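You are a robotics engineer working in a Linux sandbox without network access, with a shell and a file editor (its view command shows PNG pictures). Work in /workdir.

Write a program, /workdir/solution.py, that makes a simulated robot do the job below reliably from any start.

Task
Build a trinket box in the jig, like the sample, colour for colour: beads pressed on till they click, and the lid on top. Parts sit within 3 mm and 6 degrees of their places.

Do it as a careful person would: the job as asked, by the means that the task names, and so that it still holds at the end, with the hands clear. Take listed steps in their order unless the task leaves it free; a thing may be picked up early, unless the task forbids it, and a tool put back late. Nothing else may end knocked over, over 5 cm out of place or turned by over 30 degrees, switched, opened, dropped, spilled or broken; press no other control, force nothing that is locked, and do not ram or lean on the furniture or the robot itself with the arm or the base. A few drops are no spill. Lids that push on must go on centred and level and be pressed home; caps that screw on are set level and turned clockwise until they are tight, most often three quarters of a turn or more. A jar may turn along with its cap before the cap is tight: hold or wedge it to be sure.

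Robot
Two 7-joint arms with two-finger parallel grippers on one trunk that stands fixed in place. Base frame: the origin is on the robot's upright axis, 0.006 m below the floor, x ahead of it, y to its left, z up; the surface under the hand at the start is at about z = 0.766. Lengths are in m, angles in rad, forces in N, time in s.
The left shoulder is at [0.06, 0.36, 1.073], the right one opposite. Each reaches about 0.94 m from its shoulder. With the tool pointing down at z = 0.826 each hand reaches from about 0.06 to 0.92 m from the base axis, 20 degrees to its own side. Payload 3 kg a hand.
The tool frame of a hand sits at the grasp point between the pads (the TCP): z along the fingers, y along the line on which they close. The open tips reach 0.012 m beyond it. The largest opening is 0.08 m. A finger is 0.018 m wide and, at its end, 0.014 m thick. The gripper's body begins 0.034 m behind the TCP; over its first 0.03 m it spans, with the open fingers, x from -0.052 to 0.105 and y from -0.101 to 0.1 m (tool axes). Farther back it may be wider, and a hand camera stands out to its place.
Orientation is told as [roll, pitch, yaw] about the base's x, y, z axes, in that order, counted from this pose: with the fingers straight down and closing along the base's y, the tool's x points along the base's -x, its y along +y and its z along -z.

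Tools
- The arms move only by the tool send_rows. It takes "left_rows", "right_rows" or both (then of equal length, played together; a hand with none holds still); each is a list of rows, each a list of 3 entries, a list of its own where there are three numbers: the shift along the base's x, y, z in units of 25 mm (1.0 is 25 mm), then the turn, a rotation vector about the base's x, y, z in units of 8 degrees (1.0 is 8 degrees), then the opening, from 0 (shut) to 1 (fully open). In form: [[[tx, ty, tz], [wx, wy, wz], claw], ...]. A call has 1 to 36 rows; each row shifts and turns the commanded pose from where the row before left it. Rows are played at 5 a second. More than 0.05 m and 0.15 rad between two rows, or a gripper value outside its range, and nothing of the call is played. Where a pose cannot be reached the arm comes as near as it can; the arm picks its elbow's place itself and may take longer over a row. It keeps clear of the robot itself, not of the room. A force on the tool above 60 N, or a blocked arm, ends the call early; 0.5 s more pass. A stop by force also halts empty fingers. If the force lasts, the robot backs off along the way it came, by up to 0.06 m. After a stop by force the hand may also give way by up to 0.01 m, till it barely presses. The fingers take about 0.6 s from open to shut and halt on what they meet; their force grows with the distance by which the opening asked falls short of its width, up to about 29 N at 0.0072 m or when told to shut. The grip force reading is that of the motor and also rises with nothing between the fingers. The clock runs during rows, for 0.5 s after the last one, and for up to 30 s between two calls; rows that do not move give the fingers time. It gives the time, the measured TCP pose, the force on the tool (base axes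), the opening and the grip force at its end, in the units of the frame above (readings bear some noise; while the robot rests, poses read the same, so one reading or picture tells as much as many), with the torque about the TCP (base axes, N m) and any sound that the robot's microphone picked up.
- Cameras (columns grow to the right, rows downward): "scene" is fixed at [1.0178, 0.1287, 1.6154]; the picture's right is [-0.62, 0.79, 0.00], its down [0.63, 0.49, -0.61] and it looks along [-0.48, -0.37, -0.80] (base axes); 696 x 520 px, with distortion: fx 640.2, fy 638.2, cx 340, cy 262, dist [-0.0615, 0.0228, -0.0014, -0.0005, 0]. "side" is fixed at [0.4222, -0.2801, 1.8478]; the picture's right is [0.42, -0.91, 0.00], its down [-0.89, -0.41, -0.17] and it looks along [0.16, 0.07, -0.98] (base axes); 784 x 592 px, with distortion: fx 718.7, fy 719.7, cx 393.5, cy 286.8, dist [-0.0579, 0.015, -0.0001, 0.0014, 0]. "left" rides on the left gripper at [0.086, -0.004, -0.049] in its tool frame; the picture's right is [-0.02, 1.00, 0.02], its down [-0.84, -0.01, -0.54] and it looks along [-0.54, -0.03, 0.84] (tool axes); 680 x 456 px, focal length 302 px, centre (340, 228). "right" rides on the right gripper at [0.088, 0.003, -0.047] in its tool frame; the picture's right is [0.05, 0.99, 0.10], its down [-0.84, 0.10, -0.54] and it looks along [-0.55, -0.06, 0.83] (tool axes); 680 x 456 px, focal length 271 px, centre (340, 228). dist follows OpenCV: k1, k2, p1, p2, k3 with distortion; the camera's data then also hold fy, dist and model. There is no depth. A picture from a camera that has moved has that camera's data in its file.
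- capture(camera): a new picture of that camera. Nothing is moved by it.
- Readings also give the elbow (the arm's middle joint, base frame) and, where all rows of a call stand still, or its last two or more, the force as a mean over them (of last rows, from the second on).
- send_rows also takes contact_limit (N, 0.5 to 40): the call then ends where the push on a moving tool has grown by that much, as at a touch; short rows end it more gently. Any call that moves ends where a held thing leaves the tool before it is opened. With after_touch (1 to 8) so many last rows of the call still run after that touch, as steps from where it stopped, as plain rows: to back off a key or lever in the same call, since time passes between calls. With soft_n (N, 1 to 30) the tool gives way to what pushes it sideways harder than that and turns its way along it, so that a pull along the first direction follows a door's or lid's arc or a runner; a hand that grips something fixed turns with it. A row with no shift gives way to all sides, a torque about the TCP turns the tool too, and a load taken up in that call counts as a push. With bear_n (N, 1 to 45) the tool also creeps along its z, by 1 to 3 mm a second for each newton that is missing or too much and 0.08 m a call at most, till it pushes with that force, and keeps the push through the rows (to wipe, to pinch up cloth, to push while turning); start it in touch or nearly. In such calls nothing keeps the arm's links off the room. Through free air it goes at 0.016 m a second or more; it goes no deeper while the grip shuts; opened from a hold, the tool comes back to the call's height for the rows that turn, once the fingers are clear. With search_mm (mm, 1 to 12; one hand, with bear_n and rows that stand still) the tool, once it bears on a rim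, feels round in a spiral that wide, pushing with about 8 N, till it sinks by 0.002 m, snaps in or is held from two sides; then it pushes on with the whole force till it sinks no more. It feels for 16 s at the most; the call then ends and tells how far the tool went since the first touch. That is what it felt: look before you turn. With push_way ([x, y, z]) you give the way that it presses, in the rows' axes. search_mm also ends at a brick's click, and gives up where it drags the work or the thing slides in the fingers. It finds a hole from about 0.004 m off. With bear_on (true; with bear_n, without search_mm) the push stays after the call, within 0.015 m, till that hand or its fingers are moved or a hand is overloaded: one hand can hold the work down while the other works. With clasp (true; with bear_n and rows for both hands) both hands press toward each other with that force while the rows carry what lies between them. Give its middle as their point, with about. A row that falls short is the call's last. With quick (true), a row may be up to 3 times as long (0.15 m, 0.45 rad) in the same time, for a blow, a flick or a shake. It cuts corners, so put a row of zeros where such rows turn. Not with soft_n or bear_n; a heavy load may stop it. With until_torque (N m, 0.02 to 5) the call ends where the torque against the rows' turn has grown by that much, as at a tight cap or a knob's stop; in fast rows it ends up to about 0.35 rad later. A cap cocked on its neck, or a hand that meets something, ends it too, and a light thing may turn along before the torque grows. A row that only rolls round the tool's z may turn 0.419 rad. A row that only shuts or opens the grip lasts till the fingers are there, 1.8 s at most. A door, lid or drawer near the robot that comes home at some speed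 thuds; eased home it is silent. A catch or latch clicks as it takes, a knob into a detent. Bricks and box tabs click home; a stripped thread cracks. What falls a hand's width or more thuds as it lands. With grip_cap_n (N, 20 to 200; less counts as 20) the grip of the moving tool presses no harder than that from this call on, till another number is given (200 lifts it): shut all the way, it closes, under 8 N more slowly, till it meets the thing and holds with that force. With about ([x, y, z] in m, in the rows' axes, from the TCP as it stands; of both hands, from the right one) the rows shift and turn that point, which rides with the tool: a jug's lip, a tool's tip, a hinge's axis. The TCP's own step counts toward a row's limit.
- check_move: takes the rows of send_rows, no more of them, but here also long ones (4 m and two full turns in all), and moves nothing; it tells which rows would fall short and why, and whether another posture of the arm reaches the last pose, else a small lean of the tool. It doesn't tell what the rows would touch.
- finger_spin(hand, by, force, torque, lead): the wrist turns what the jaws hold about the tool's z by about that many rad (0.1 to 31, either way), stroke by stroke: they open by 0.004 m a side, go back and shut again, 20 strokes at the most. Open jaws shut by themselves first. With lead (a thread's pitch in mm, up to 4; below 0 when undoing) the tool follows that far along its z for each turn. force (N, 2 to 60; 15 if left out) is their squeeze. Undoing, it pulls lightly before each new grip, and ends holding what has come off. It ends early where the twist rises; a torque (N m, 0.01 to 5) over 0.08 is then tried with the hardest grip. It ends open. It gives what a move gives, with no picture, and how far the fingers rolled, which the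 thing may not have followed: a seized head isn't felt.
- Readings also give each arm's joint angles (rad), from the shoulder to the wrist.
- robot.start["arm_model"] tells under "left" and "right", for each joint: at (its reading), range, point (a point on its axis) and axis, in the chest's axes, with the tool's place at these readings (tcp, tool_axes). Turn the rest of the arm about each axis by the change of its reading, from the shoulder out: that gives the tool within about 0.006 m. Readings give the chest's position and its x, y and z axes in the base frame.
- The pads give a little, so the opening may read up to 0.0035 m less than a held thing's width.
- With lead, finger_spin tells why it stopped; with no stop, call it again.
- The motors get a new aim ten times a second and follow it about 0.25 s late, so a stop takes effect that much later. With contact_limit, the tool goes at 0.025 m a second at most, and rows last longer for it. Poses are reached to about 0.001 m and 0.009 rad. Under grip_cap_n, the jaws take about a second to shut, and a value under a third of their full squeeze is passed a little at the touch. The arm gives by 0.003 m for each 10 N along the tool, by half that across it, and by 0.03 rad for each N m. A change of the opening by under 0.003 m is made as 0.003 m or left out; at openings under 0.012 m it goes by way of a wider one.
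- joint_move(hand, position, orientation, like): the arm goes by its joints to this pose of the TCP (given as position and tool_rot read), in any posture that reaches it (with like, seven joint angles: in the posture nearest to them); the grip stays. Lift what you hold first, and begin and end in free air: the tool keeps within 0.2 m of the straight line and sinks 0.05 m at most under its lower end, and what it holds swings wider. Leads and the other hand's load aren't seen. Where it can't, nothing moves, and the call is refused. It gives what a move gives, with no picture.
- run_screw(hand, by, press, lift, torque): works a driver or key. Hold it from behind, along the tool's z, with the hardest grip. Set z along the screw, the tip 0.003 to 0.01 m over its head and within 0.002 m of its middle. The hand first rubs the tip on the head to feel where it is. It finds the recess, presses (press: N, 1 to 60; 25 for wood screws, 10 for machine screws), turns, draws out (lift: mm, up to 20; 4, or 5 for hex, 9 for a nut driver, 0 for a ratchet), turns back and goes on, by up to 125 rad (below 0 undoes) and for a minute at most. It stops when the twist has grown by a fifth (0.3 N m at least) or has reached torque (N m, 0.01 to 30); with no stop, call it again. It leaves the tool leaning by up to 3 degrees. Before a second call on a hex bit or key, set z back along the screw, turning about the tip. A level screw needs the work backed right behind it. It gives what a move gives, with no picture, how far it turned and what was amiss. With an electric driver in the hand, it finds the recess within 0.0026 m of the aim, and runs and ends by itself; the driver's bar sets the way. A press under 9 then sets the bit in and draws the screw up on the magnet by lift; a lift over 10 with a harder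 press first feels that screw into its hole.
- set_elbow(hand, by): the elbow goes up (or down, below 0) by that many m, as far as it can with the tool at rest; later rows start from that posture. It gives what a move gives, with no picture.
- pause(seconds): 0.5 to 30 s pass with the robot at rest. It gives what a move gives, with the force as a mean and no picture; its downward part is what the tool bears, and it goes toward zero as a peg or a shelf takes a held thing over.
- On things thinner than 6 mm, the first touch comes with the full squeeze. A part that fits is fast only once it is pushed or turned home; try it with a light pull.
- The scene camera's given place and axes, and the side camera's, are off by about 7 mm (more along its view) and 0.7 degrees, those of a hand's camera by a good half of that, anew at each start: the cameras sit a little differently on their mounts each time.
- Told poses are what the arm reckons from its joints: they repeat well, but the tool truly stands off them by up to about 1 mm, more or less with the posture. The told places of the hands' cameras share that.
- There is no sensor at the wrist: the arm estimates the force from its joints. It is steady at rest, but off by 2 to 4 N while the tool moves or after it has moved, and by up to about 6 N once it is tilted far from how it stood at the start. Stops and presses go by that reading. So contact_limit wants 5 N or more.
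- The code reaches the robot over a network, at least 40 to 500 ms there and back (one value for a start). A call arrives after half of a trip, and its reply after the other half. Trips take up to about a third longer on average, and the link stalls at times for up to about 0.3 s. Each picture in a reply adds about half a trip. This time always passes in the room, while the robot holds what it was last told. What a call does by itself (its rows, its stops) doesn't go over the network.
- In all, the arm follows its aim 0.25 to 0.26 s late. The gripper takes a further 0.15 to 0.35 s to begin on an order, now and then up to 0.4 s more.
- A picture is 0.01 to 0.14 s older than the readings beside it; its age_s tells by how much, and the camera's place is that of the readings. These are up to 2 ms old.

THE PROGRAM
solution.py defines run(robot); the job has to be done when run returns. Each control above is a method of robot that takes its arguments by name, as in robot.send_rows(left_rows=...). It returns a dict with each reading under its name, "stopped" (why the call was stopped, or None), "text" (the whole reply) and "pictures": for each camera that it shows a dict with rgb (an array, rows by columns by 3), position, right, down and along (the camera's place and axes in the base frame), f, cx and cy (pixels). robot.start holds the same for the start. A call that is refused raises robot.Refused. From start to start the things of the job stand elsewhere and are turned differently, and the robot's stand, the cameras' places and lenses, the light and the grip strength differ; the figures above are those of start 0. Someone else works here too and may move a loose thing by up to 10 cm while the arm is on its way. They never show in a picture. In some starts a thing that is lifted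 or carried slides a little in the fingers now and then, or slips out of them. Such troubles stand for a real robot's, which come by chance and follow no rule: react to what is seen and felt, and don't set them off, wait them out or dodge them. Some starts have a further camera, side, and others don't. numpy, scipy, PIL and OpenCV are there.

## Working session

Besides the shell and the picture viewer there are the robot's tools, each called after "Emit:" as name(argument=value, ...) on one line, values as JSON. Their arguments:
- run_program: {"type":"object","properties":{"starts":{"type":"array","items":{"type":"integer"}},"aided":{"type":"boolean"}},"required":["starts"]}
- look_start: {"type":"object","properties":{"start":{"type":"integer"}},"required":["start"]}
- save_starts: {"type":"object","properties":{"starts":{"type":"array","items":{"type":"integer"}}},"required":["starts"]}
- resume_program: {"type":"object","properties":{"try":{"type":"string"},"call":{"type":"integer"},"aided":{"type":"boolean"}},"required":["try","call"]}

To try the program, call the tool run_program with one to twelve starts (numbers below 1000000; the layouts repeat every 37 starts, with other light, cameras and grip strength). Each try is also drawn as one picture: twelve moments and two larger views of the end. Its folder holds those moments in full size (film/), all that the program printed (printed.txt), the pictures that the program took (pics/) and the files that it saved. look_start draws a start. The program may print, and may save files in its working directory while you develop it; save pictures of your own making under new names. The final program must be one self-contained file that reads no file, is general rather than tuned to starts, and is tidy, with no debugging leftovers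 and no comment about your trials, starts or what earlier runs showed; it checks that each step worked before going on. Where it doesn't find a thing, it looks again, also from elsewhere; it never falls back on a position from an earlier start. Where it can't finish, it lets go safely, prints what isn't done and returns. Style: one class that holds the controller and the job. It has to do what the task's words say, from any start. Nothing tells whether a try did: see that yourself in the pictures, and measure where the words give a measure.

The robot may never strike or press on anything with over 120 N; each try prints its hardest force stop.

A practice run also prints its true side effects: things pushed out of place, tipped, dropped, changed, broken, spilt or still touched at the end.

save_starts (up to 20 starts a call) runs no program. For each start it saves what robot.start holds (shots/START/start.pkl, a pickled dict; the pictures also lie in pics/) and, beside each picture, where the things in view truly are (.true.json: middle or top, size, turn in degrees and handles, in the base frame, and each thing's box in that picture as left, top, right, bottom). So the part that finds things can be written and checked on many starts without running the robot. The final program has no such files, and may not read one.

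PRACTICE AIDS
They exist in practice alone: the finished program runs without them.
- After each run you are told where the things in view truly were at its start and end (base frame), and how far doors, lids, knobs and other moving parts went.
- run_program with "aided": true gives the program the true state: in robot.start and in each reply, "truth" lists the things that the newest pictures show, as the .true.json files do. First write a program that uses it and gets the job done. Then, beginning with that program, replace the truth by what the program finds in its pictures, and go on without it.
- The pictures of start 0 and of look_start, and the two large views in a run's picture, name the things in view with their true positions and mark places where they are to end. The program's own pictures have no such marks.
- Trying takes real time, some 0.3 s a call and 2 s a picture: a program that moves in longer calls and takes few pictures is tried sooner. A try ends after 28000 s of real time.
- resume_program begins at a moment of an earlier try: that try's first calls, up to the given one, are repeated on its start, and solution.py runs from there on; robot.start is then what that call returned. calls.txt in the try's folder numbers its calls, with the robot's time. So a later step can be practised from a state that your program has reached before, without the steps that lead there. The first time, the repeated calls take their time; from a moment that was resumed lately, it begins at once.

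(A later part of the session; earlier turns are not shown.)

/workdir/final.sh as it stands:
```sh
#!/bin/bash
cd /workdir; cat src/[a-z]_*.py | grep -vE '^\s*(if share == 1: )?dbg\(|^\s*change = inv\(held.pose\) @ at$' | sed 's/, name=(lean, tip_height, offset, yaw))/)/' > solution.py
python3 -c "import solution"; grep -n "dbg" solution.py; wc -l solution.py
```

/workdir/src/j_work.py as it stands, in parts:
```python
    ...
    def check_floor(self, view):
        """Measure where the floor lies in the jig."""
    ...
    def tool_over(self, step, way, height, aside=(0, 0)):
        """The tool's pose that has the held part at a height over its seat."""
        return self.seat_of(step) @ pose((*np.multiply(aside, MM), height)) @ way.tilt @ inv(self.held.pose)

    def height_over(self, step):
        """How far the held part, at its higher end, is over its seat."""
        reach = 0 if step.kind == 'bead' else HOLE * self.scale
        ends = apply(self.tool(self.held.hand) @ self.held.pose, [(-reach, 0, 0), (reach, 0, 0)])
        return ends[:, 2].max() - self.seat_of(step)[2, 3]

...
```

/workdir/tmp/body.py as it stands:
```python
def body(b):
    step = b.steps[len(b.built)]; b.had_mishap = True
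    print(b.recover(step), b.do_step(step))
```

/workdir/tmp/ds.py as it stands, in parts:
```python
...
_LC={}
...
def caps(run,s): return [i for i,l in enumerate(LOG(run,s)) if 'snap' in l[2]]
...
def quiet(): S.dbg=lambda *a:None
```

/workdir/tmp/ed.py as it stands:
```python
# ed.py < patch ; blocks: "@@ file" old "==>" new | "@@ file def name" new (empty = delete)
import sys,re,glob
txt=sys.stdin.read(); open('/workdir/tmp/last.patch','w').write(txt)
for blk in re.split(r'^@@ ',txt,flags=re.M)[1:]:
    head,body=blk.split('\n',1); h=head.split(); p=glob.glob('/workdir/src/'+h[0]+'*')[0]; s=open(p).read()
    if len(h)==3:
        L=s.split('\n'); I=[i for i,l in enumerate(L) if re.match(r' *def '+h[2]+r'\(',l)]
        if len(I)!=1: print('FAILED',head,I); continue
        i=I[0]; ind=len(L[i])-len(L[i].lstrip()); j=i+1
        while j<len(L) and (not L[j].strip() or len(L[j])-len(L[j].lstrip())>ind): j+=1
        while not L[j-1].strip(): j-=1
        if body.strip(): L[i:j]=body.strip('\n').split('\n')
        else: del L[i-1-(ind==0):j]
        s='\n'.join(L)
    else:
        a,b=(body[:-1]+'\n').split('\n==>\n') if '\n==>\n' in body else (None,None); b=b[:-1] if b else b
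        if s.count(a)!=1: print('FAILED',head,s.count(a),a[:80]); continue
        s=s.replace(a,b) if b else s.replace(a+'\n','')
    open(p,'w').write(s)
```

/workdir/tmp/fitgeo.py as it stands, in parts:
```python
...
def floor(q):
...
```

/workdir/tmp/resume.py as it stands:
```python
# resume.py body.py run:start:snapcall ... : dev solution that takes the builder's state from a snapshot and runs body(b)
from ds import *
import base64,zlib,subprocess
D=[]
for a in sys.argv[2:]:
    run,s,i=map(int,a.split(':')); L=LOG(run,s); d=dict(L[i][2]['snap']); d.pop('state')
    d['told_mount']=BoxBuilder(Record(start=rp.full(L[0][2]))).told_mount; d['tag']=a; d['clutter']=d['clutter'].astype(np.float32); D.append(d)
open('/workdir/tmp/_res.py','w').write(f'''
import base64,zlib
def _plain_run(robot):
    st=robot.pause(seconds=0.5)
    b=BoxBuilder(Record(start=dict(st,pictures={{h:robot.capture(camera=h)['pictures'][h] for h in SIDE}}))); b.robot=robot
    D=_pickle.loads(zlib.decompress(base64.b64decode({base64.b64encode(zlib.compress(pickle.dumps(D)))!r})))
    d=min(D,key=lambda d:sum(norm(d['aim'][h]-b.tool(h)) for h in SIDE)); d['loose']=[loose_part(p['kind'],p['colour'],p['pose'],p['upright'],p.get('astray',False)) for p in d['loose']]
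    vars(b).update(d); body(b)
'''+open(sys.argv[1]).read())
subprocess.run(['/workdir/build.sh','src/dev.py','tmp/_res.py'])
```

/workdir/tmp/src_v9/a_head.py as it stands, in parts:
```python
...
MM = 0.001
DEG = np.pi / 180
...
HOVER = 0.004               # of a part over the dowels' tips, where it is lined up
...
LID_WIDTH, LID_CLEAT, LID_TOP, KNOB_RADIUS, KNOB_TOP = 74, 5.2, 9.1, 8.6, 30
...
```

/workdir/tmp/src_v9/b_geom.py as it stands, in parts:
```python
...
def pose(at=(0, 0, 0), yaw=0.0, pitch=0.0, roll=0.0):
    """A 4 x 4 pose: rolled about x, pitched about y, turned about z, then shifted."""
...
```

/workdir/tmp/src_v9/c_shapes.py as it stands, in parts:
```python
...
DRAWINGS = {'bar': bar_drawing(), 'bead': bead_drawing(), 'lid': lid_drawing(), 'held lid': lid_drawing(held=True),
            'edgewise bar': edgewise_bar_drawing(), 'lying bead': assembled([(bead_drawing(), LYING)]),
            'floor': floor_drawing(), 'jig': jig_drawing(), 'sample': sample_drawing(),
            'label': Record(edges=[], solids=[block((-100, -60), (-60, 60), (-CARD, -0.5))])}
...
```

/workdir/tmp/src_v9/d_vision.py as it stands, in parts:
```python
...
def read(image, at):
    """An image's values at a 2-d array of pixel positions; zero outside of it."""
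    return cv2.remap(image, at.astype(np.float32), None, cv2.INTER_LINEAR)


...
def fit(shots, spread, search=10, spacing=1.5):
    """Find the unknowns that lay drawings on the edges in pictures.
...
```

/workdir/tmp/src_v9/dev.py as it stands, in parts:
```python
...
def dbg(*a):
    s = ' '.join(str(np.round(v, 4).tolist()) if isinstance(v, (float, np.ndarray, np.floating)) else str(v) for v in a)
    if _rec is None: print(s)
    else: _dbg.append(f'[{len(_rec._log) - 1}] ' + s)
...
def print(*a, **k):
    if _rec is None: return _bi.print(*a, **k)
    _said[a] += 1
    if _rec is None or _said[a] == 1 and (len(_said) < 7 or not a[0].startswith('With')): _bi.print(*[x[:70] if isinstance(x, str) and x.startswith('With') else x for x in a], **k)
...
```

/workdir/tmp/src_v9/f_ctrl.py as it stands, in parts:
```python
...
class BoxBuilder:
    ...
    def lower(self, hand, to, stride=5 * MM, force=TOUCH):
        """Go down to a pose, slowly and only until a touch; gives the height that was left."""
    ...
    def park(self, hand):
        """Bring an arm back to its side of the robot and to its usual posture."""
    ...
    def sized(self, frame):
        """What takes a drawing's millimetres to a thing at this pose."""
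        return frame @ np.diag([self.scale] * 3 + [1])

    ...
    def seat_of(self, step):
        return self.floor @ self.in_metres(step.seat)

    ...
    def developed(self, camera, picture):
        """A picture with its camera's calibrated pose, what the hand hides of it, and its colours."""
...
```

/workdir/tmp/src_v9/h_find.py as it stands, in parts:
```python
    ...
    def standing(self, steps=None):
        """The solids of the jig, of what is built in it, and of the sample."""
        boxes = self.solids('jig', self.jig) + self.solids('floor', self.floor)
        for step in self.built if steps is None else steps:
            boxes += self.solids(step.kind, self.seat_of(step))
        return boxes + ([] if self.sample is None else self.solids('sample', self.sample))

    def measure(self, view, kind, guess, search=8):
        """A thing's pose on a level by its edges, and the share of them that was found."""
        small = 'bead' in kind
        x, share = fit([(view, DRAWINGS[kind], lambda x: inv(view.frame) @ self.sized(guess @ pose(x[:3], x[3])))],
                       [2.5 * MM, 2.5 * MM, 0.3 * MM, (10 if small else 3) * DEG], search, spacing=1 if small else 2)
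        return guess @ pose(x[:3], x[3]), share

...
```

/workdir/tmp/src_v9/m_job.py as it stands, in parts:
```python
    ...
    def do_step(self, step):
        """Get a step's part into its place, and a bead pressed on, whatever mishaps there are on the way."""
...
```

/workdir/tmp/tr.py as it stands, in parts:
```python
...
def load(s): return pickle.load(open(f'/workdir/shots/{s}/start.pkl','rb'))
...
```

View /workdir/tmp/m.png

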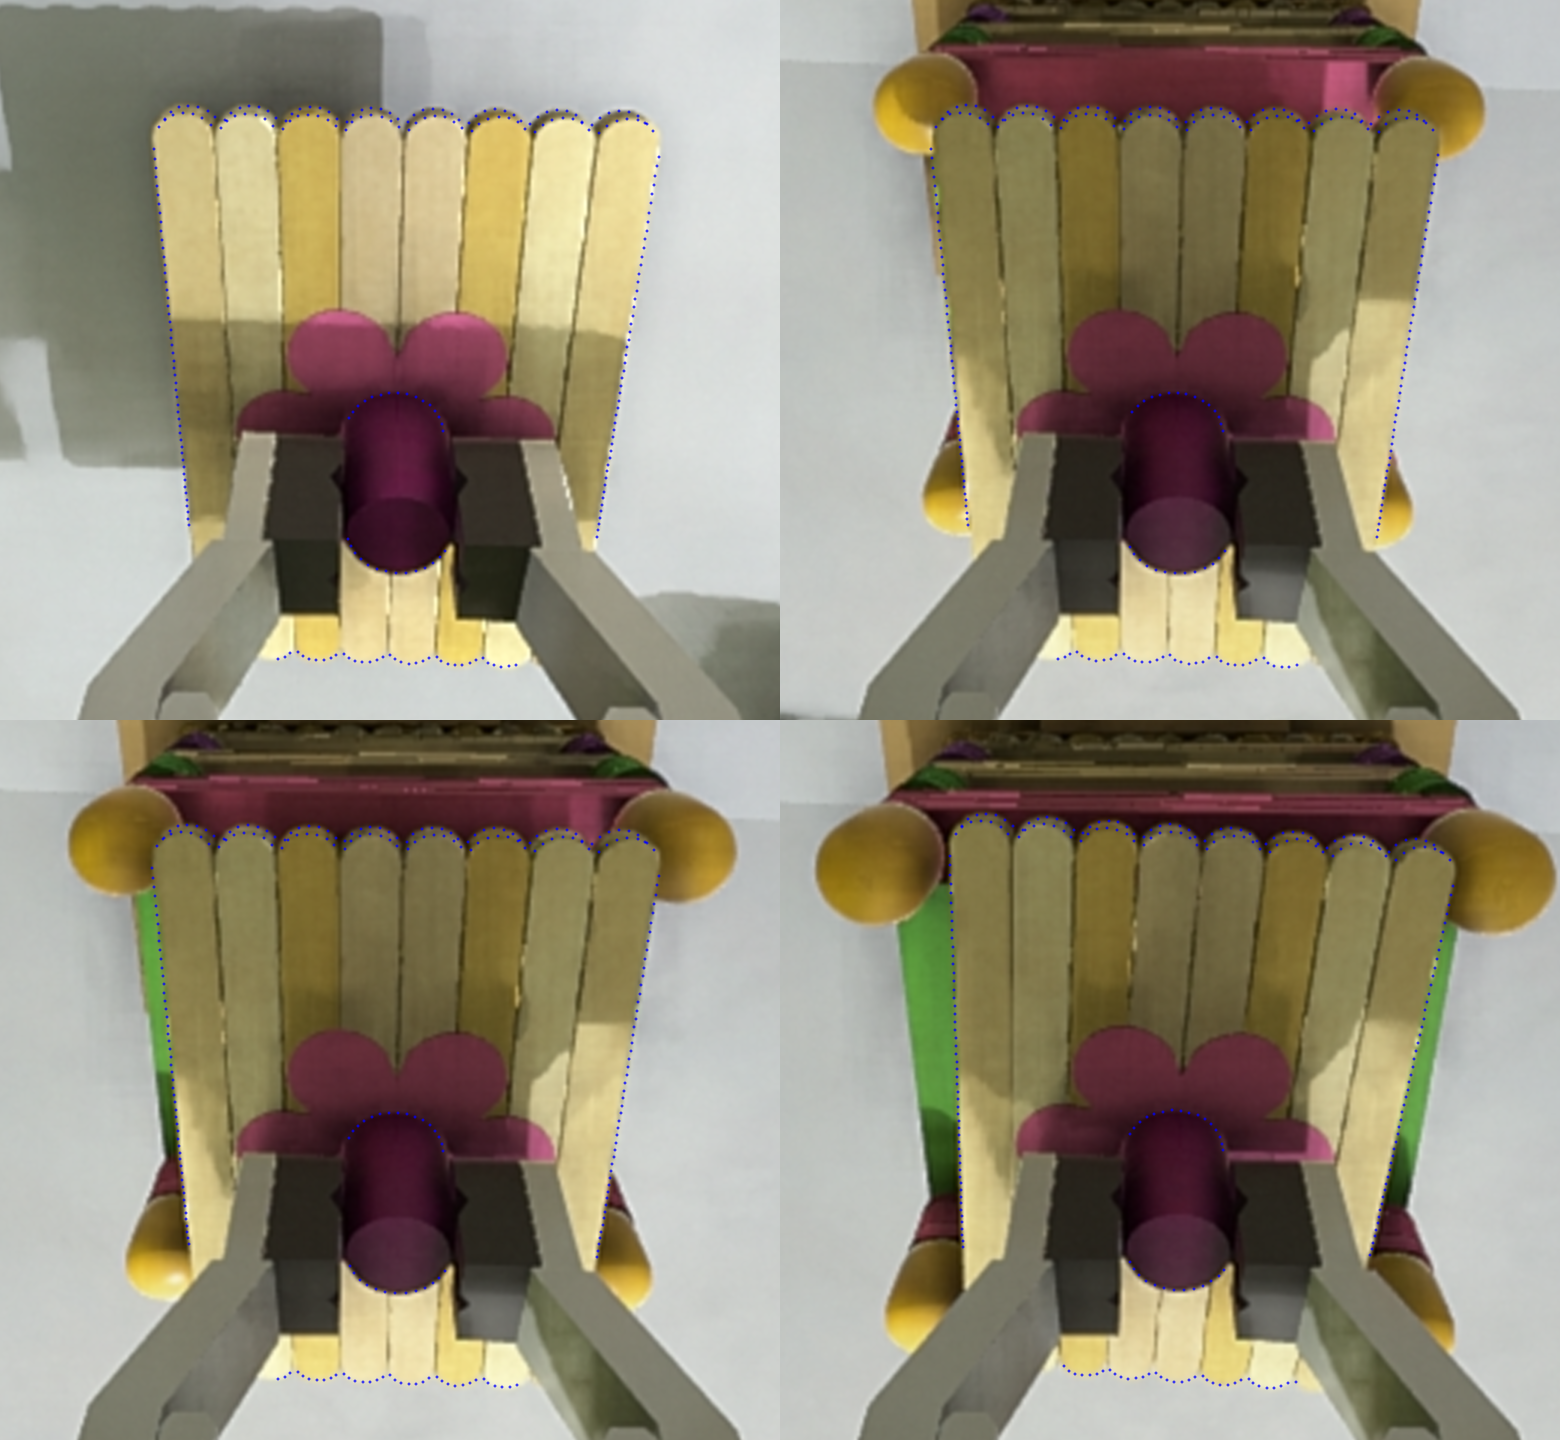

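```bash
cd /workdir/tmp && cat > lidtilt.py <<'E'
from ds import *
from ds import _LC
import glob,json
from PIL import Image
quiet()
def tilt(b,v,seat):
    at,_=b.measure(v,'lid',seat,6); out=[]
    for p in (0,-3.3,3.3):
        g=at@pose((0,0,abs(p)*0.75*MM),pitch=p*DEG)
        x,share=fit([(v,DRAWINGS['lid'],lambda x: inv(v.frame)@b.sized(g@pose(x[:3],x[3],x[4])))],[2.5*MM,2.5*MM,2*MM,3*DEG,3*DEG],6,spacing=2)
        out.append(f'{b.measure(v,"lid",g,6)[1]:.2f} ({share:.2f} {p+x[4]/DEG:5.1f})')
    return out
for r in map(int,sys.argv[1:]):
  for d in sorted(glob.glob(f'/workdir/runs/{r:03d}_start*')):
    s=int(d.split('start')[1]); _LC.clear(); i=caps(r,s)[-1]; b,v=at(r,s,i)
    if len(b.built)<12: continue
    b.check_floor(v); v.in_front+=[(inv(v.frame)@f,h) for f,h in b.standing()]
    seat=b.seat_of(b.steps[-1]); print(r,s,*tilt(b,v,seat))
j=json.load(open('/workdir/runs/036_start31/pics/437_right.json')); j['rgb']=np.array(Image.open('/workdir/runs/036_start31/pics/437_right.png').convert('RGB'))
v=b.developed('right',j); b.floor=b.floor@pose(yaw=-0.7*DEG); b.check_floor(v); v.in_front+=[(inv(v.frame)@f,h) for f,h in b.standing()]
print(*tilt(b,v,b.seat_of(b.steps[-1])))
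E
python3 lidtilt.py 29 35 38; grep -a "lid middle" /dev/null; python3 - <<'E'
import pickle
L=pickle.load(open('/workdir/runs/029_start157/log.pkl','rb'))
T=[c[2]['truth'] for c in L if c[2].get('truth')][-1]
for t in T:
    if 'lid' in t['name'] or 'drilled' in t['name']: print(t['name'],t['centre'],t['yaw'],t['tilt'])
E
cat /workdir/runs/029_start157/printed.txt; awk '/lid fit/{f=1} f' /workdir/runs/029_start157/dbg.txt | cut -c1-120
```

```text
29 152 0.89 (0.89  -0.3) 0.55 (0.89  -0.4) 0.66 (0.90  -0.2)
29 153 0.85 (0.83  -0.2) 0.57 (0.82  -0.3) 0.60 (0.87   0.0)
29 154 0.93 (0.92  -0.5) 0.48 (0.92  -0.5) 0.50 (0.93  -0.4)
29 155 0.93 (0.93  -0.3) 0.57 (0.93  -0.3) 0.66 (0.93  -0.2)
29 156 0.94 (0.92  -0.4) 0.59 (0.92  -0.7) 0.60 (0.94  -0.1)
29 157 0.69 (0.92   3.3) 0.56 (0.91   3.2) 0.62 (0.92   3.4)
29 158 0.92 (0.91  -0.0) 0.49 (0.92  -0.1) 0.61 (0.92   0.1)
29 160 0.95 (0.94  -0.4) 0.49 (0.94  -0.4) 0.61 (0.95  -0.2)
29 165 0.85 (0.85   0.0) 0.52 (0.85  -0.1) 0.56 (0.85   0.1)
29 169 0.93 (0.93  -0.4) 0.57 (0.94  -0.4) 0.57 (0.93  -0.3)
35 157 0.90 (0.90  -0.2) 0.56 (0.90  -0.3) 0.57 (0.90  -0.1)
35 161 0.93 (0.93  -0.0) 0.62 (0.93  -0.1) 0.63 (0.93   0.1)
35 190 0.94 (0.94  -0.2) 0.48 (0.95  -0.3) 0.59 (0.94  -0.1)
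35 191 0.92 (0.92  -0.2) 0.48 (0.92  -0.3) 0.56 (0.93  -0.2)
35 195 0.93 (0.93  -0.2) 0.55 (0.93  -0.3) 0.60 (0.93  -0.2)
35 196 0.91 (0.91  -0.2) 0.53 (0.92  -0.3) 0.58 (0.91  -0.1)
35 197 0.91 (0.91  -0.2) 0.57 (0.91  -0.3) 0.62 (0.91  -0.1)
35 202 0.91 (0.90   0.2) 0.55 (0.91   0.0) 0.58 (0.91   0.3)
35 203 0.93 (0.93  -0.4) 0.60 (0.93  -0.4) 0.69 (0.93  -0.2)
35 204 0.91 (0.91  -0.2) 0.60 (0.91  -0.3) 0.60 (0.91  -0.1)
35 208 0.90 (0.90  -0.3) 0.60 (0.90  -0.4) 0.66 (0.90  -0.2)
35 233 0.94 (0.92   0.6) 0.68 (0.93  -0.6) 0.69 (0.89   1.1)
38 31 0.91 (0.92  -0.2) 0.60 (0.92  -0.3) 0.64 (0.92  -0.1)
0.83 (0.85   1.6) 0.56 (0.85   1.4) 0.80 (0.86   1.8)
purple drilled bar [0.824, -0.181, 0.788] -91.0 0
purple drilled bar [0.733, -0.179, 0.788] -91.0 0
plain drilled bar [0.778, -0.225, 0.799] -1.0 0
plain drilled bar [0.616, -0.096, 0.771] 75.0 0
green drilled bar [0.733, -0.179, 0.808] -91.0 3
green drilled bar [0.823, -0.181, 0.808] -91.0 4
pink drilled bar [0.779, -0.135, 0.817] 179.0 176
pink drilled bar [0.778, -0.225, 0.822] 179.0 4
knobbed stick lid [0.779, -0.179, 0.835] -91.0 4
With the plain bar: the bar sits badly in the fingers.
With the pink bar: the right arm was stopped: stopped in row 7 (right 
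With the lid: the lid is not in its place.
All parts are in their places.
real 1626 cpu 193
[456] plan 12 lid fit right (10, 14, 0, 0) 0.0 [0.6633, -0.3551] True False False
[461] gap 0.0158 tool err [0.3998, -0.4665, 0.2803]
[463] in hand 0.73 [0.22, -0.69, -0.43] [-0.56, -0.28, -0.16]
[464] aim off [0.8, -0.9, 0.5] [0.1, 0.2, -0.0]
[465] in hand 0.72 [-0.16, -0.08, 0.15] [0.66, -0.21, 0.07]
[465] floor 0.54 [-0.33, -0.73, 0.33] -0.33
[467] in hand 0.73 [-0.1, 0.05, 0.02] [-0.47, 0.1, -0.02]
[467] floor 0.54 [-0.05, 0.26, 0.38] 0.04
[467] hover off [0.07, -0.28, -0.05]
[470] in hand 0.76 [-0.19, -0.04, 0.25] [0.12, 0.18, -0.01]
[470] entered -0.7 [-1.3, -0.6, -0.9] False
[471] lowered -0.9 0.0 [0.0, -0.6, 1.4] False
[475] floor 0.25 [0.0, -0.46, -0.25] 0.22
[475] seated 0.56 [0.1, 0.5, -0.2] 0.4
[477] floor 0.25 [0.35, -0.31, -0.18] 0.18
[477] seated 0.6 [0.2, 0.8, -0.1] 0.9
[479] floor 0.28 [0.61, 0.39, -0.28] -0.08
[479] seated 0.59 [0.4, -0.6, -0.1] -0.7
[479] MISHAP the lid is not in its place
[482] floor 0.29 [0.61, 0.33, -0.23] -0.07
[482] seated 0.59 [0.2, -0.6, -0.1] -0.6
[484] floor 0.26 [0.53, -0.43, -0.2] 0.17
[484] seated 0.59 [0.1, 0.7, -0.1] 0.8
[486] floor 0.28 [0.75, 0.2, -0.14] -0.05
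[486] seated 0.58 [-0.0, -0.7, -0.2] -0.6
[494] stray lid None 0.8101000189781189 [0.7787, -0.1788, 0.828] 85.1973 5.5561
[494] plan 12 lid lay right (10, 14, 0, 30) 24.0 [0.7781, -0.1794] True True False
[499] gap 0.0158 tool err [0.2342, -0.2144, 0.2357]
[501] in hand 0.75 [0.04, -0.77, 1.9] [-1.85, -0.5, 3.24]
[503] in hand 0.82 [0.24, 0.11, -0.09] [0.18, -0.08, -0.1]
[508] plan 12 lid fit right (10, 14, 0, 30) 0.0 [0.692, -0.3071] True False False
[513] gap 0.0158 tool err [0.2169, 0.341, 0.1977]
[515] in hand 0.81 [0.1, 0.15, -0.41] [-0.05, -0.69, -0.19]
[517] in hand 0.75 [-0.23, -0.24, 0.18] [-0.29, 0.29, 0.15]
[517] floor 0.68 [0.28, 0.69, -0.19] 0.19
[519] in hand 0.75 [-0.03, -0.03, 0.04] [-0.05, 0.04, 0.03]
[519] floor 0.69 [-0.01, 0.1, -0.33] -0.18
[519] hover off [0.13, 0.39, 0.21]
[522] in hand 0.75 [0.02, 0.04, -0.03] [0.07, -0.07, -0.05]
[522] entered 0.5 [-0.3, -0.8, 0.3] False
[523] lowered -1.2 0.0 [0.9, -0.4, 3.2] False
[527] floor 0.27 [-0.03, -0.94, 0.22] 0.05
[527] seated 0.51 [0.0, 0.5, -0.1] 0.5
[529] floor 0.26 [0.23, -1.25, -0.04] 0.06
[529] seated 0.53 [-0.1, 0.3, -0.1] 0.2
[530] aim off [-1.1, 0.8, -0.0] [0.2, -0.1, 0.1]
[531] floor 0.25 [0.46, -0.64, 0.03] -0.14
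[531] seated 0.65 [-0.5, -0.3, -0.2] -0.4
[531] MISHAP the lid is not in its place
[534] floor 0.28 [0.31, -0.63, -0.09] -0.1
[534] seated 0.65 [-0.7, -0.1, -0.3] -0.2
[535] aim off [1.1, -0.5, -0.3] [-0.0, -0.2, -0.0]
[536] floor 0.26 [0.2, -1.09, -0.08] 0.18
[536] seated 0.6 [0.2, 0.8, -0.0] 0.8
[538] floor 0.26 [0.29, -0.46, -0.09] -0.06
[538] seated 0.65 [-0.4, -0.2, -0.3] -0.3
[546] stray lid None 0.8285999894142151 [0.7785, -0.1776, 0.8282] 85.1011 6.1487
[546] plan 12 lid lay right (10, 14, 0, 30) 24.0 [0.778, -0.1783] True True False
[551] gap 0.0158 tool err [0.2914, -0.2267, 0.272]
[553] in hand 0.75 [0.02, -1.08, 1.01] [-2.01, -1.26, 3.68]
[555] in hand 0.81 [0.22, 0.15, -0.1] [0.2, -0.1, -0.05]
[560] plan 12 lid fit right (10, 14, 0, 30) 0.0 [0.692, -0.3077] True False False
[565] gap 0.0158 tool err [0.7638, 0.3467, 0.0143]
[567] in hand 0.79 [0.4, -0.03, -0.47] [0.03, -0.67, -0.22]
[569] in hand 0.73 [-0.27, -0.19, 0.19] [-0.33, 0.3, 0.15]
[569] floor 0.75 [-0.13, -0.01, -0.16] 0.0
[571] in hand 0.74 [0.07, -0.02, -0.77] [-0.35, -0.19, 3.38]
[571] floor 0.69 [0.05, -0.09, -0.13] -0.12
[571] hover off [-0.05, 0.08, -0.46]
[574] in hand 0.74 [0.06, -0.03, -0.01] [0.08, -0.02, -0.01]
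[574] entered 0.2 [-0.4, -0.3, 0.8] False
[575] lowered -1.9 0.0 [-1.8, -0.3, 3.3] False
[579] floor 0.28 [0.36, -0.91, -0.49] 0.2
[579] seated 0.55 [-0.3, -1.2, -0.1] -0.7
[581] floor 0.25 [0.26, -0.67, -0.0] -0.07
[581] seated 0.6 [-0.1, 0.4, -0.1] 1.1
[582] aim off [-1.0, 0.8, -0.5] [0.2, 0.0, -0.3]
[583] floor 0.25 [0.51, -0.52, 0.01] -0.03
[583] seated 0.6 [-0.6, -0.9, -0.2] -0.4
[583] MISHAP the lid is not in its place
[586] floor 0.26 [0.41, -0.67, -0.14] -0.03
[586] seated 0.62 [-0.9, -0.5, -0.3] -0.0
[588] floor 0.25 [0.23, -0.89, -0.01] 0.19
[588] seated 0.61 [0.0, 0.4, -0.1] 1.0
[590] floor 0.25 [0.35, -0.56, -0.05] -0.02
[590] seated 0.63 [-0.8, -0.5, -0.3] -0.0
[598] stray lid None 0.7989000082015991 [0.7789, -0.1781, 0.8277] 87.233 6.6694
[598] plan 12 lid lay right (10, 14, 0, 30) 24.0 [0.7783, -0.1788] True True False
[603] gap 0.0158 tool err [0.4142, 0.0354, 0.1382]
[605] in hand 0.75 [0.04, -1.25, 1.86] [-1.77, -1.05, 1.86]
[607] in hand 0.8 [0.21, 0.18, -0.13] [0.14, -0.16, -0.15]
[612] plan 12 lid fit right (10, 14, 0, 30) 0.0 [0.6929, -0.3077] True False False
[617] gap 0.0158 tool err [0.8545, -0.7343, 0.2123]
[619] in hand 0.81 [0.64, -0.95, -0.25] [0.11, -0.67, -0.27]
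[621] in hand 0.74 [-0.26, -0.22, 0.19] [-0.35, 0.37, 0.15]
[621] floor 0.68 [0.09, -0.19, -0.04] 0.25
[623] in hand 0.77 [-0.02, -0.01, 0.06] [-0.04, -0.04, 0.03]
[623] floor 0.69 [-0.16, 0.48, -0.23] -0.19
[623] hover off [-0.2, -0.21, 0.48]
[626] in hand 0.77 [-0.0, 0.03, 0.02] [0.1, -0.12, -0.03]
[626] entered 0.1 [-0.7, -0.5, 0.3] False
[627] lowered -1.1 0.0 [-0.5, -0.6, 1.6] False
[631] floor 0.28 [-0.25, -1.45, -0.02] 0.08
[631] seated 0.55 [-0.7, -1.0, -0.1] -0.8
[633] floor 0.25 [0.56, -1.36, 0.08] 0.06
[633] seated 0.56 [-0.5, -0.7, -0.1] -0.2
[635] floor 0.24 [0.4, -0.63, -0.05] -0.05
[635] seated 0.63 [-0.9, -0.7, -0.2] -0.5
[635] MISHAP the lid is not in its place
[638] floor 0.24 [0.41, -0.71, -0.04] -0.06
[638] seated 0.63 [-0.9, -0.7, -0.2] -0.5
[640] floor 0.25 [0.73, -1.04, 0.16] 0.1
[640] seated 0.6 [-0.3, -0.1, -0.1] 0.8
[642] floor 0.25 [0.5, -1.04, 0.06] -0.11
[642] seated 0.66 [-1.3, -0.6, -0.3] -0.1
[650] stray lid None 0.8210999965667725 [0.7793, -0.1782, 0.8279] 86.5854 7.7254
[650] plan 12 lid lay right (10, 14, 0, 30) 24.0 [0.7785, -0.179] True True False
[655] gap 0.0158 tool err [-0.0782, -0.2292, 0.9721]
[657] in hand 0.77 [0.36, -0.44, 1.95] [-1.74, -1.66, 1.56]
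[659] in hand 0.82 [0.25, 0.21, -0.19] [0.2, -0.2, -0.13]
[664] plan 12 lid fit right (10, 14, 0, 30) 0.0 [0.6919, -0.3076] True False False
[669] gap 0.0158 tool err [0.209, -0.5448, -0.1422]
[671] in hand 0.8 [0.25, -0.67, -0.28] [-0.08, -0.65, -0.23]
[673] in hand 0.74 [-0.28, -0.22, 0.23] [-0.32, 0.36, 0.17]
[673] floor 0.65 [0.01, -0.76, -0.1] 0.14
[675] in hand 0.76 [-0.04, 0.02, 0.03] [-0.07, 0.03, 0.05]
[675] floor 0.69 [0.11, 0.57, -0.15] -0.15
[675] hover off [-0.31, -0.15, 0.54]
[678] in hand 0.76 [0.09, 0.06, -0.05] [0.1, -0.07, -0.03]
[678] entered 0.4 [-0.7, -0.3, -0.2] False
[679] lowered -1.7 0.0 [-1.3, 0.4, 2.5] False
[683] floor 0.29 [-0.17, -1.26, -0.34] 0.21
[683] seated 0.58 [-0.4, -1.0, -0.1] -0.9
[685] floor 0.25 [0.12, -1.12, 0.16] 0.15
[685] seated 0.56 [-0.2, -0.5, -0.1] -0.2
[687] floor 0.25 [0.49, -0.88, 0.05] -0.09
[687] seated 0.65 [-1.0, -0.9, -0.2] -0.7
[687] MISHAP the lid is not in its place
[690] floor 0.25 [0.4, -0.87, 0.07] -0.06
[690] seated 0.64 [-1.0, -0.9, -0.2] -0.7
[692] floor 0.24 [0.29, -0.93, 0.1] -0.2
[692] seated 0.59 [-0.2, -0.0, -0.1] 0.3
[694] floor 0.24 [0.49, -0.67, 0.11] -0.1
[694] seated 0.67 [-0.8, -0.9, -0.2] -0.6
[696] unwound None [-0.082, -0.679, -0.105, 2.787, -0.075, 1.033, -0.129]
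```

```bash
cd /workdir/tmp && python3 - <<'E'
s=open('lidtilt.py').read()
a=s.index('def tilt'); b=s.index('for r in map')
s=s[:a]+'''def tilt(b,v,seat):
    g,_=b.measure(v,'lid',seat,6)
    x,share=fit([(v,DRAWINGS['lid'],lambda x: inv(v.frame)@b.sized(g@pose(x[:3],*x[3:])))],[2*MM]*3+[3*DEG]*3,6,spacing=2)
    return round(share,2),x[:3]*1000,x[3:]/DEG,round(norm(x[4:])/DEG,2)
'''+s[b:]
open('lidtilt.py','w').write(s)
E
ls -d ../runs/0{2,3}*_start* | sed 's/.*runs.//; s/_.*//' | uniq -c | tr '\n' ' '; python3 lidtilt.py 29 35 38
```

```text
     12 020      12 021       1 022       1 023      12 024      12 025      12 026       1 027       1 028      12 029       1 030       1 031       1 032       1 033       1 034      12 035      12 036       1 037       1 038 29 152 0.89 [ 0.    0.01 -0.42] [-0.01 -0.34  0.21] 0.4
29 153 0.82 [-0.03 -0.01 -0.24] [ 0.   -0.23  0.02] 0.23
29 154 0.92 [-0.   -0.03 -0.53] [ 0.04 -0.5  -0.04] 0.5
29 155 0.93 [ 0.05  0.05 -0.35] [-0.04 -0.27 -0.07] 0.28
29 156 0.92 [-0.    0.06 -0.52] [-0.04 -0.37 -0.06] 0.38
29 157 0.91 [ 0.35  0.26 -1.66] [0.26 3.28 0.26] 3.29
29 158 0.91 [ 0.08  0.11 -0.58] [-0.03 -0.02 -0.13] 0.13
29 160 0.94 [ 0.06  0.   -0.68] [-0.01 -0.35 -0.11] 0.37
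29 165 0.85 [-0.03  0.04 -0.22] [-0.01  0.01  0.16] 0.16
29 169 0.93 [-0.    0.02 -0.52] [-0.02 -0.41 -0.05] 0.41
35 157 0.9 [-0.06 -0.03 -0.57] [ 0.02 -0.2  -0.11] 0.23
35 161 0.93 [ 0.03  0.1  -0.63] [-0.01 -0.06  0.09] 0.1
35 190 0.95 [ 0.07  0.01 -0.59] [-0.03 -0.24 -0.03] 0.24
35 191 0.92 [-0.02  0.01 -0.68] [-0.05 -0.25  0.1 ] 0.27
35 195 0.93 [ 0.04  0.06 -0.55] [-0.03 -0.24  0.01] 0.24
35 196 0.91 [ 0.02  0.08 -0.4 ] [-0.08 -0.21 -0.05] 0.21
35 197 0.91 [ 0.02  0.01 -0.54] [-0.   -0.24  0.07] 0.25
35 202 0.9 [ 0.02  0.01 -0.13] [ 0.04  0.19 -0.23] 0.3
35 203 0.93 [ 0.01 -0.02 -0.48] [ 0.   -0.35 -0.06] 0.35
35 204 0.91 [-0.03  0.01 -0.47] [ 0.   -0.22  0.25] 0.33
35 208 0.9 [-0.01  0.02 -0.5 ] [-0.01 -0.3   0.11] 0.32
35 233 0.92 [ 0.06  0.01 -0.51] [ 0.04  0.53 -0.14] 0.55
38 31 0.92 [ 0.02 -0.03 -0.63] [ 0.02 -0.25  0.04] 0.25
0.89 [0.14 0.01 1.13] [-0.16  1.41 -1.61] 2.14
```

```bash
cd /workdir && (cd tmp; python3 lidtilt.py 24 25 26 38 | awk '{print $1"/"$2":"$NF}' | tr '\n' ' '); python3 tmp/ed.py <<'E'
@@ j_ def is_level
    def is_level(self, view, lid):
        """Whether a picture shows the lid level, rather than with a cleat on a wall."""
        x, _ = fit([(view, DRAWINGS['lid'], lambda x: inv(view.frame) @ self.sized(lid @ pose(x[:3], *x[3:])))],
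                   [2 * MM] * 3 + [3 * DEG] * 3, search=6, spacing=2)
        dbg('level', (x[:3] * 1000).round(1), (x[3:] / DEG).round(1))
        return norm(x[4:]) < 1.4 * DEG
@@ j_
            return False
        if not way.rolled:
==>
            return False
        if step.kind == 'lid':      # no dowels guide it, so it is lined up once more before its cleats go in
            self.lower(hand, self.tool_over(step, way, LID_CLEAT * self.scale + HOVER, aside))
        if not way.rolled:
@@ j_
self.height_over(step) < 2.5 * MM
==>
self.height_over(step) < 1.2 * MM
E
./build.sh src/dev.py; cd tmp; cat > body_lid.py <<'E'
def body(b):
    global FEELERS
    FEELERS = ((3, 0), (-3, 0)) + FEELERS
    real = BoxBuilder.try_on
    def once(s, *a):
        real(s, *a); BoxBuilder.try_on = real; return True
    BoxBuilder.try_on = once
    print(b.do_step(b.steps[-1])); b.park(b.working)
E
python3 - <<'E'
from ds import *
print(caps(38,31)[-8:])
E
python3 resume.py body_lid.py 38:31:426; sed -n 424,428p ../runs/038_start31/calls.txt
```

```text
24/79:0.44 24/80:0.34 24/81:0.19 24/82:0.49 24/83:0.3 24/84:0.24 24/85:0.25 24/86:0.2 24/87:0.31 24/88:0.21 24/89:0.48 24/90:0.17 25/111:0.56 25/112:0.22 25/113:0.22 25/114:0.35 25/91:0.52 25/92:0.64 25/94:0.24 25/96:0.63 25/97:0.17 25/98:0.27 26/122:0.3 26/125:0.17 26/128:0.17 26/129:0.51 26/130:0.37 26/131:0.51 26/132:0.34 26/133:0.38 26/135:0.25 26/150:0.42 26/151:0.29 38/31:0.25 0.89/[0.14:2.14 [417, 426, 429, 433, 435, 437, 440, 445]
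424 975.4 s send_rows
425 977.7 s send_rows
426 977.9 s capture
427 982.5 s send_rows
428 986.2 s send_rows
```

Emit:
resume_program(try="038_start31", call=426, aided=true)

```text
start 31: the program ran to its end; ended at 1036 s after 31 calls; force stops 0; side effects: none; picture: runs/039_start31/film.png
truly, at the start (base frame, m): purple drilled bar middle [0.729, 0.051, 0.772], turned -3.0 degrees; purple drilled bar middle [0.759, -0.351, 0.772], turned 161.0 degrees; plain drilled bar middle [0.768, -0.108, 0.772], turned 177.0 degrees; plain drilled bar middle [0.746, -0.035, 0.772], turned 6.0 degrees; green drilled bar middle [0.776, -0.314, 0.772], turned 165.0 degrees; green drilled bar middle [0.761, 0.01, 0.772], turned 13.0 degrees; pink drilled bar middle [0.617, -0.235, 0.772], turned 20.0 degrees; pink drilled bar middle [0.727, -0.481, 0.772], turned -12.0 degrees; knobbed stick lid middle [0.628, -0.403, 0.781], turned -166.0 degrees; corner bead middle [0.645, -0.049, 0.774], turned -98.0 degrees; corner bead middle [0.583, -0.122, 0.774], turned -66.0 degrees; corner bead middle [0.613, 0.02, 0.774], turned -84.0 degrees; corner bead middle [0.595, -0.286, 0.774], turned 93.0 degrees; sample trinket box middle [0.699, 0.152, 0.812], turned -81.0 degrees; dowelled stick floor middle [0.738, -0.196, 0.802], turned -91.0 degrees
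truly, at the end (base frame, m): purple drilled bar middle [0.693, -0.196, 0.789], turned -90.0 degrees; purple drilled bar middle [0.783, -0.197, 0.789], turned 90.0 degrees; plain drilled bar middle [0.738, -0.151, 0.8], turned 0.0 degrees; plain drilled bar middle [0.738, -0.242, 0.8], turned 0.0 degrees; green drilled bar middle [0.783, -0.197, 0.812], turned 89.0 degrees; green drilled bar middle [0.693, -0.196, 0.812], turned -90.0 degrees; pink drilled bar middle [0.738, -0.242, 0.823], turned 0.0 degrees; pink drilled bar middle [0.738, -0.151, 0.823], turned 180.0 degrees; knobbed stick lid middle [0.738, -0.195, 0.838], turned -91.0 degrees; corner bead middle [0.784, -0.151, 0.838], turned 70.0 degrees; corner bead middle [0.693, -0.151, 0.838], turned 83.0 degrees; corner bead middle [0.692, -0.242, 0.838], turned 96.0 degrees; corner bead middle [0.783, -0.242, 0.838], turned 34.0 degrees; cotton rag middle [0.717, 0.392, 0.767], its own corners [[0.56, 0.513, 0.768], [0.591, 0.254, 0.769], [0.855, 0.279, 0.767], [0.825, 0.537, 0.769]], 100% lying open
True
real 58 cpu 4
```

```bash
cd /workdir && cut -c1-140 runs/039_start31/dbg.txt; cd tmp; sed -i 's/((3, 0), (-3, 0))/((-5, 0), (5, 0))/' body_lid.py; python3 resume.py body_lid.py 38:31:426
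```

```text
[5] plan 12 lid fit right (10, 14, 0, 0) 0.0 [0.6277, -0.4036] True False False
[10] gap 0.0156 tool err [0.4178, 0.2631, -0.0899]
[12] in hand 0.87 [0.2, 0.35, -2.35] [-0.09, -0.19, -0.11]
[14] in hand 0.76 [-0.27, -0.1, 0.31] [0.05, 0.11, 0.19]
[14] floor 0.72 [0.82, -0.14, -0.31] 0.02
[16] in hand 0.81 [0.09, 0.07, -0.16] [0.05, -0.12, -0.05]
[16] floor 0.74 [-0.03, -0.28, -0.4] 0.04
[16] hover off [-0.08, 0.84, 0.15]
[19] in hand 0.81 [-0.08, -0.0, 0.09] [-0.06, 0.07, -0.0]
[19] entered 0.3 [1.3, -0.7, -0.3] False
[21] lowered -1.4 0.0 [2.4, -1.7, 1.8] False
[25] floor 0.33 [0.63, 1.4, -0.33] 0.43
[25] seated 0.92 [3.1, -0.2, -0.4] -0.2
[27] floor 0.35 [0.38, 1.31, -0.49] 0.19
[27] seated 0.92 [2.9, -0.2, -0.4] -0.2
[29] floor 0.34 [0.53, 1.15, -0.28] 0.05
[29] seated 0.95 [2.6, -0.3, -0.2] -0.1
[29] level [-0.0, 0.0, -0.2] [0.0, -0.2, 0.1]
[31] unwound None [-0.086, -0.681, -0.099, 2.789, -0.077, 1.031, -0.124]
```

Emit:
resume_program(try="038_start31", call=426, aided=true)

```text
start 31: the program ran to its end; ended at 1162 s after 98 calls; force stops 0; side effects: none; picture: runs/040_start31/film.png
truly, at the start (base frame, m): purple drilled bar middle [0.729, 0.051, 0.772], turned -3.0 degrees; purple drilled bar middle [0.759, -0.351, 0.772], turned 161.0 degrees; plain drilled bar middle [0.768, -0.108, 0.772], turned 177.0 degrees; plain drilled bar middle [0.746, -0.035, 0.772], turned 6.0 degrees; green drilled bar middle [0.776, -0.314, 0.772], turned 165.0 degrees; green drilled bar middle [0.761, 0.01, 0.772], turned 13.0 degrees; pink drilled bar middle [0.617, -0.235, 0.772], turned 20.0 degrees; pink drilled bar middle [0.727, -0.481, 0.772], turned -12.0 degrees; knobbed stick lid middle [0.628, -0.403, 0.781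], turned -166.0 degrees; corner bead middle [0.645, -0.049, 0.774], turned -98.0 degrees; corner bead middle [0.583, -0.122, 0.774], turned -66.0 degrees; corner bead middle [0.613, 0.02, 0.774], turned -84.0 degrees; corner bead middle [0.595, -0.286, 0.774], turned 93.0 degrees; sample trinket box middle [0.699, 0.152, 0.812], turned -81.0 degrees; dowelled stick floor middle [0.738, -0.196, 0.802], turned -91.0 degrees
truly, at the end (base frame, m): purple drilled bar middle [0.693, -0.197, 0.789], turned -91.0 degrees; purple drilled bar middle [0.783, -0.197, 0.789], turned 90.0 degrees; plain drilled bar middle [0.738, -0.152, 0.8], turned -1.0 degrees; plain drilled bar middle [0.738, -0.242, 0.8], turned 0.0 degrees; green drilled bar middle [0.783, -0.197, 0.812], turned 89.0 degrees; green drilled bar middle [0.693, -0.197, 0.812], turned -91.0 degrees; pink drilled bar middle [0.738, -0.243, 0.823], turned 0.0 degrees; pink drilled bar middle [0.738, -0.152, 0.823], turned 179.0 degrees; knobbed stick lid middle [0.738, -0.197, 0.838], turned -91.0 degrees; corner bead middle [0.784, -0.152, 0.838], turned 70.0 degrees; corner bead middle [0.693, -0.151, 0.838], turned 83.0 degrees; corner bead middle [0.692, -0.242, 0.838], turned 96.0 degrees; corner bead middle [0.783, -0.243, 0.838], turned 34.0 degrees; cotton rag middle [0.717, 0.392, 0.767], its own corners [[0.56, 0.513, 0.768], [0.591, 0.254, 0.769], [0.855, 0.279, 0.767], [0.825, 0.537, 0.769]], 100% lying open
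With the lid: the lid is not in its place.
True
real 193 cpu 20
```

```bash
cd /workdir && grep -av "floor\|in hand\|hover" runs/040_start31/dbg.txt | cut -c1-140
```

```text
[5] plan 12 lid fit right (10, 14, 0, 0) 0.0 [0.6278, -0.4036] True False False
[10] gap 0.0156 tool err [0.3905, -0.0191, 0.0014]
[19] entered -0.2 [1.2, -1.0, -0.6] False
[21] lowered 2.1 0.0 [1.1, -2.3, 0.1] True
[24] aim off [0.5, 1.1, -0.4] [-0.2, -0.1, -0.1]
[25] seated 0.81 [-4.7, -0.1, 0.3] -0.0
[27] seated 0.76 [-4.7, 0.0, 0.3] -0.4
[29] seated 0.7 [-4.4, -0.3, 0.2] -0.5
[29] MISHAP the lid is not in its place
[32] seated 0.68 [-4.4, -0.3, 0.2] -0.5
[34] seated 0.74 [-4.4, 0.2, 0.3] -0.5
[36] seated 0.72 [-4.5, -0.2, 0.2] -0.5
[44] stray lid None 0.8190000057220459 [0.7384, -0.2059, 0.8337] 91.5317 3.3523
[44] plan 12 lid lay right (10, 14, 0, 30) 24.0 [0.7379, -0.2059] True True False
[49] gap 0.0158 tool err [-0.7235, 0.3107, 0.5746]
[52] aim off [-0.9, -0.2, 0.8] [-0.0, 0.0, 0.4]
[58] plan 12 lid fit right (10, 14, 0, 30) 0.0 [0.6512, -0.3261] True False False
[63] gap 0.0156 tool err [0.5863, 0.222, 0.4095]
[72] entered -0.3 [1.5, -1.1, 0.4] False
[74] lowered 1.8 0.0 [0.8, 2.4, 6.5] False
[81] entered -0.4 [1.9, -0.3, -0.2] False
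[83] lowered 2.3 0.0 [0.6, -1.1, -0.1] True
[84] aim off [0.2, -0.1, -0.4] [0.5, -0.4, -0.0]
[90] entered 0.6 [0.5, -1.3, 0.2] False
[92] lowered -1.2 0.0 [0.6, -0.5, 1.9] False
[96] seated 0.95 [0.3, -0.1, -0.4] 0.3
[96] level [-0.0, -0.0, -0.8] [-0.0, -0.1, 0.1]
[97] aim off [0.5, -0.2, 1.2] [0.1, -0.0, -0.1]
[98] unwound None [-0.082, -0.681, -0.103, 2.791, -0.073, 1.03, -0.127]
```

```bash
cd /workdir && for d in runs/02[0-6]_*; do [ -f $d/dbg.txt ] && awk '/lid fit/{f=1} f && /lowered/{printf "%s ", $3}' $d/dbg.txt; done | tr ' ' '\n' | sort -n | uniq -c | tr -s ' \n' ' '; echo; cd tmp; cat > endall.py <<'E'
import pickle,glob,sys,numpy as np
W=[]
for d in sorted(glob.glob('/workdir/runs/0[23]*_start*')):
    try: L=pickle.load(open(d+'/log.pkl','rb'))
    except Exception: continue
    if 'All parts' not in open(d+'/printed.txt').read(): continue
    Ts=[c[2]['truth'] for c in L if c[2].get('truth')]
    if not Ts: continue
    T=Ts[-1]; B=[t for t in T if 'drilled' in t['name']]; D=[t for t in T if 'corner bead' in t['name']]; lid=[t for t in T if 'knobbed' in t['name']]
    if not lid: continue
    lid=lid[0]; z=np.sort([t['centre'][2] for t in B]); zb=np.array([t['centre'][2] for t in D])
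    tl=max(min(t['tilt'],180-t['tilt']) for t in B+D+[lid])
    row=(d[-12:],len(B),len(D),tl,round((lid['centre'][2]-zb.mean())*1000,1),round(np.ptp(zb)*1000,1),round((zb.max()-z[-1])*1000,1),round(np.diff(z).max()*1000,1))
    W.append(row)
    if tl>1 or abs(row[4])>1.1 or row[5]>1.1 or row[6]>15.5 or row[7]>12.5: print(row)
print(len(W))
E
python3 endall.py
```

```text
 1 -1.0 1 -0.9 1 -0.8 1 -0.7 3 -0.6 5 -0.5 6 -0.4 6 -0.3 5 -0.2 7 -0.1 2 -0.0 3 0.0 3 0.1 1 0.2 2 0.3 4 0.4 1 0.7 1 0.8 
('/020_start37', 8, 4, 0, np.float64(0.0), np.float64(0.0), np.float64(16.0), np.float64(12.0))
('/020_start43', 8, 4, 0, np.float64(0.0), np.float64(0.0), np.float64(16.0), np.float64(12.0))
('/020_start52', 8, 4, 0, np.float64(0.0), np.float64(0.0), np.float64(16.0), np.float64(12.0))
('/021_start74', 8, 4, 0, np.float64(0.0), np.float64(0.0), np.float64(16.0), np.float64(12.0))
('/024_start80', 8, 4, 0, np.float64(0.0), np.float64(0.0), np.float64(16.0), np.float64(12.0))
('/024_start89', 8, 4, 0, np.float64(0.0), np.float64(0.0), np.float64(16.0), np.float64(12.0))
('025_start111', 8, 4, 0, np.float64(0.0), np.float64(0.0), np.float64(16.0), np.float64(12.0))
('029_start154', 8, 4, 0, np.float64(0.0), np.float64(0.0), np.float64(16.0), np.float64(12.0))
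('029_start157', 8, 4, 4, np.float64(-2.0), np.float64(0.0), np.float64(15.0), np.float64(17.0))
('035_start191', 8, 4, 0, np.float64(0.0), np.float64(0.0), np.float64(16.0), np.float64(12.0))
79
```

```bash
cd /workdir && python3 tmp/ed.py <<'E'
@@ j_
self.height_over(step) < 1.2 * MM
==>
self.height_over(step) < 1.5 * MM
E
./final.sh; python3 tmp/unused.py; awk 'length>120' solution.py; grep -c dbg solution.py; wc -l solution.py; cp solution.py tmp/final_v2.py; rm -rf tmp/src_v10; cp -r src tmp/src_v10; md5sum solution.py; diff tmp/final_v1.py solution.py
```

```text
1935 solution.py
unused ['__init__']
undefined set() long 0 120
0
1935 solution.py
089d9c6b0adbf93678c15132c147d91b  solution.py
1640a1641,1642
>         if step.kind == 'lid':      # no dowels guide it, so it is lined up once more before its cleats go in
>             self.lower(hand, self.tool_over(step, way, LID_CLEAT * self.scale + HOVER, aside))
1643c1645
<         return step.kind != 'lid' or self.height_over(step) < 2.5 * MM
---
>         return step.kind != 'lid' or self.height_over(step) < 1.5 * MM
1698c1700,1701
<             if outlined and apart(at, seat) < 2.6 * MM and self.has_colour(view, step, seat):
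---
>             if (outlined and apart(at, seat) < 2.6 * MM and self.has_colour(view, step, seat)
>                     and (step.kind != 'lid' or self.is_level(view, at))):
1700a1704,1709
> 
>     def is_level(self, view, lid):
>         """Whether a picture shows the lid level, rather than with a cleat on a wall."""
>         x, _ = fit([(view, DRAWINGS['lid'], lambda x: inv(view.frame) @ self.sized(lid @ pose(x[:3], *x[3:])))],
>                    [2 * MM] * 3 + [3 * DEG] * 3, search=6, spacing=2)
>         return norm(x[4:]) < 1.4 * DEG
```

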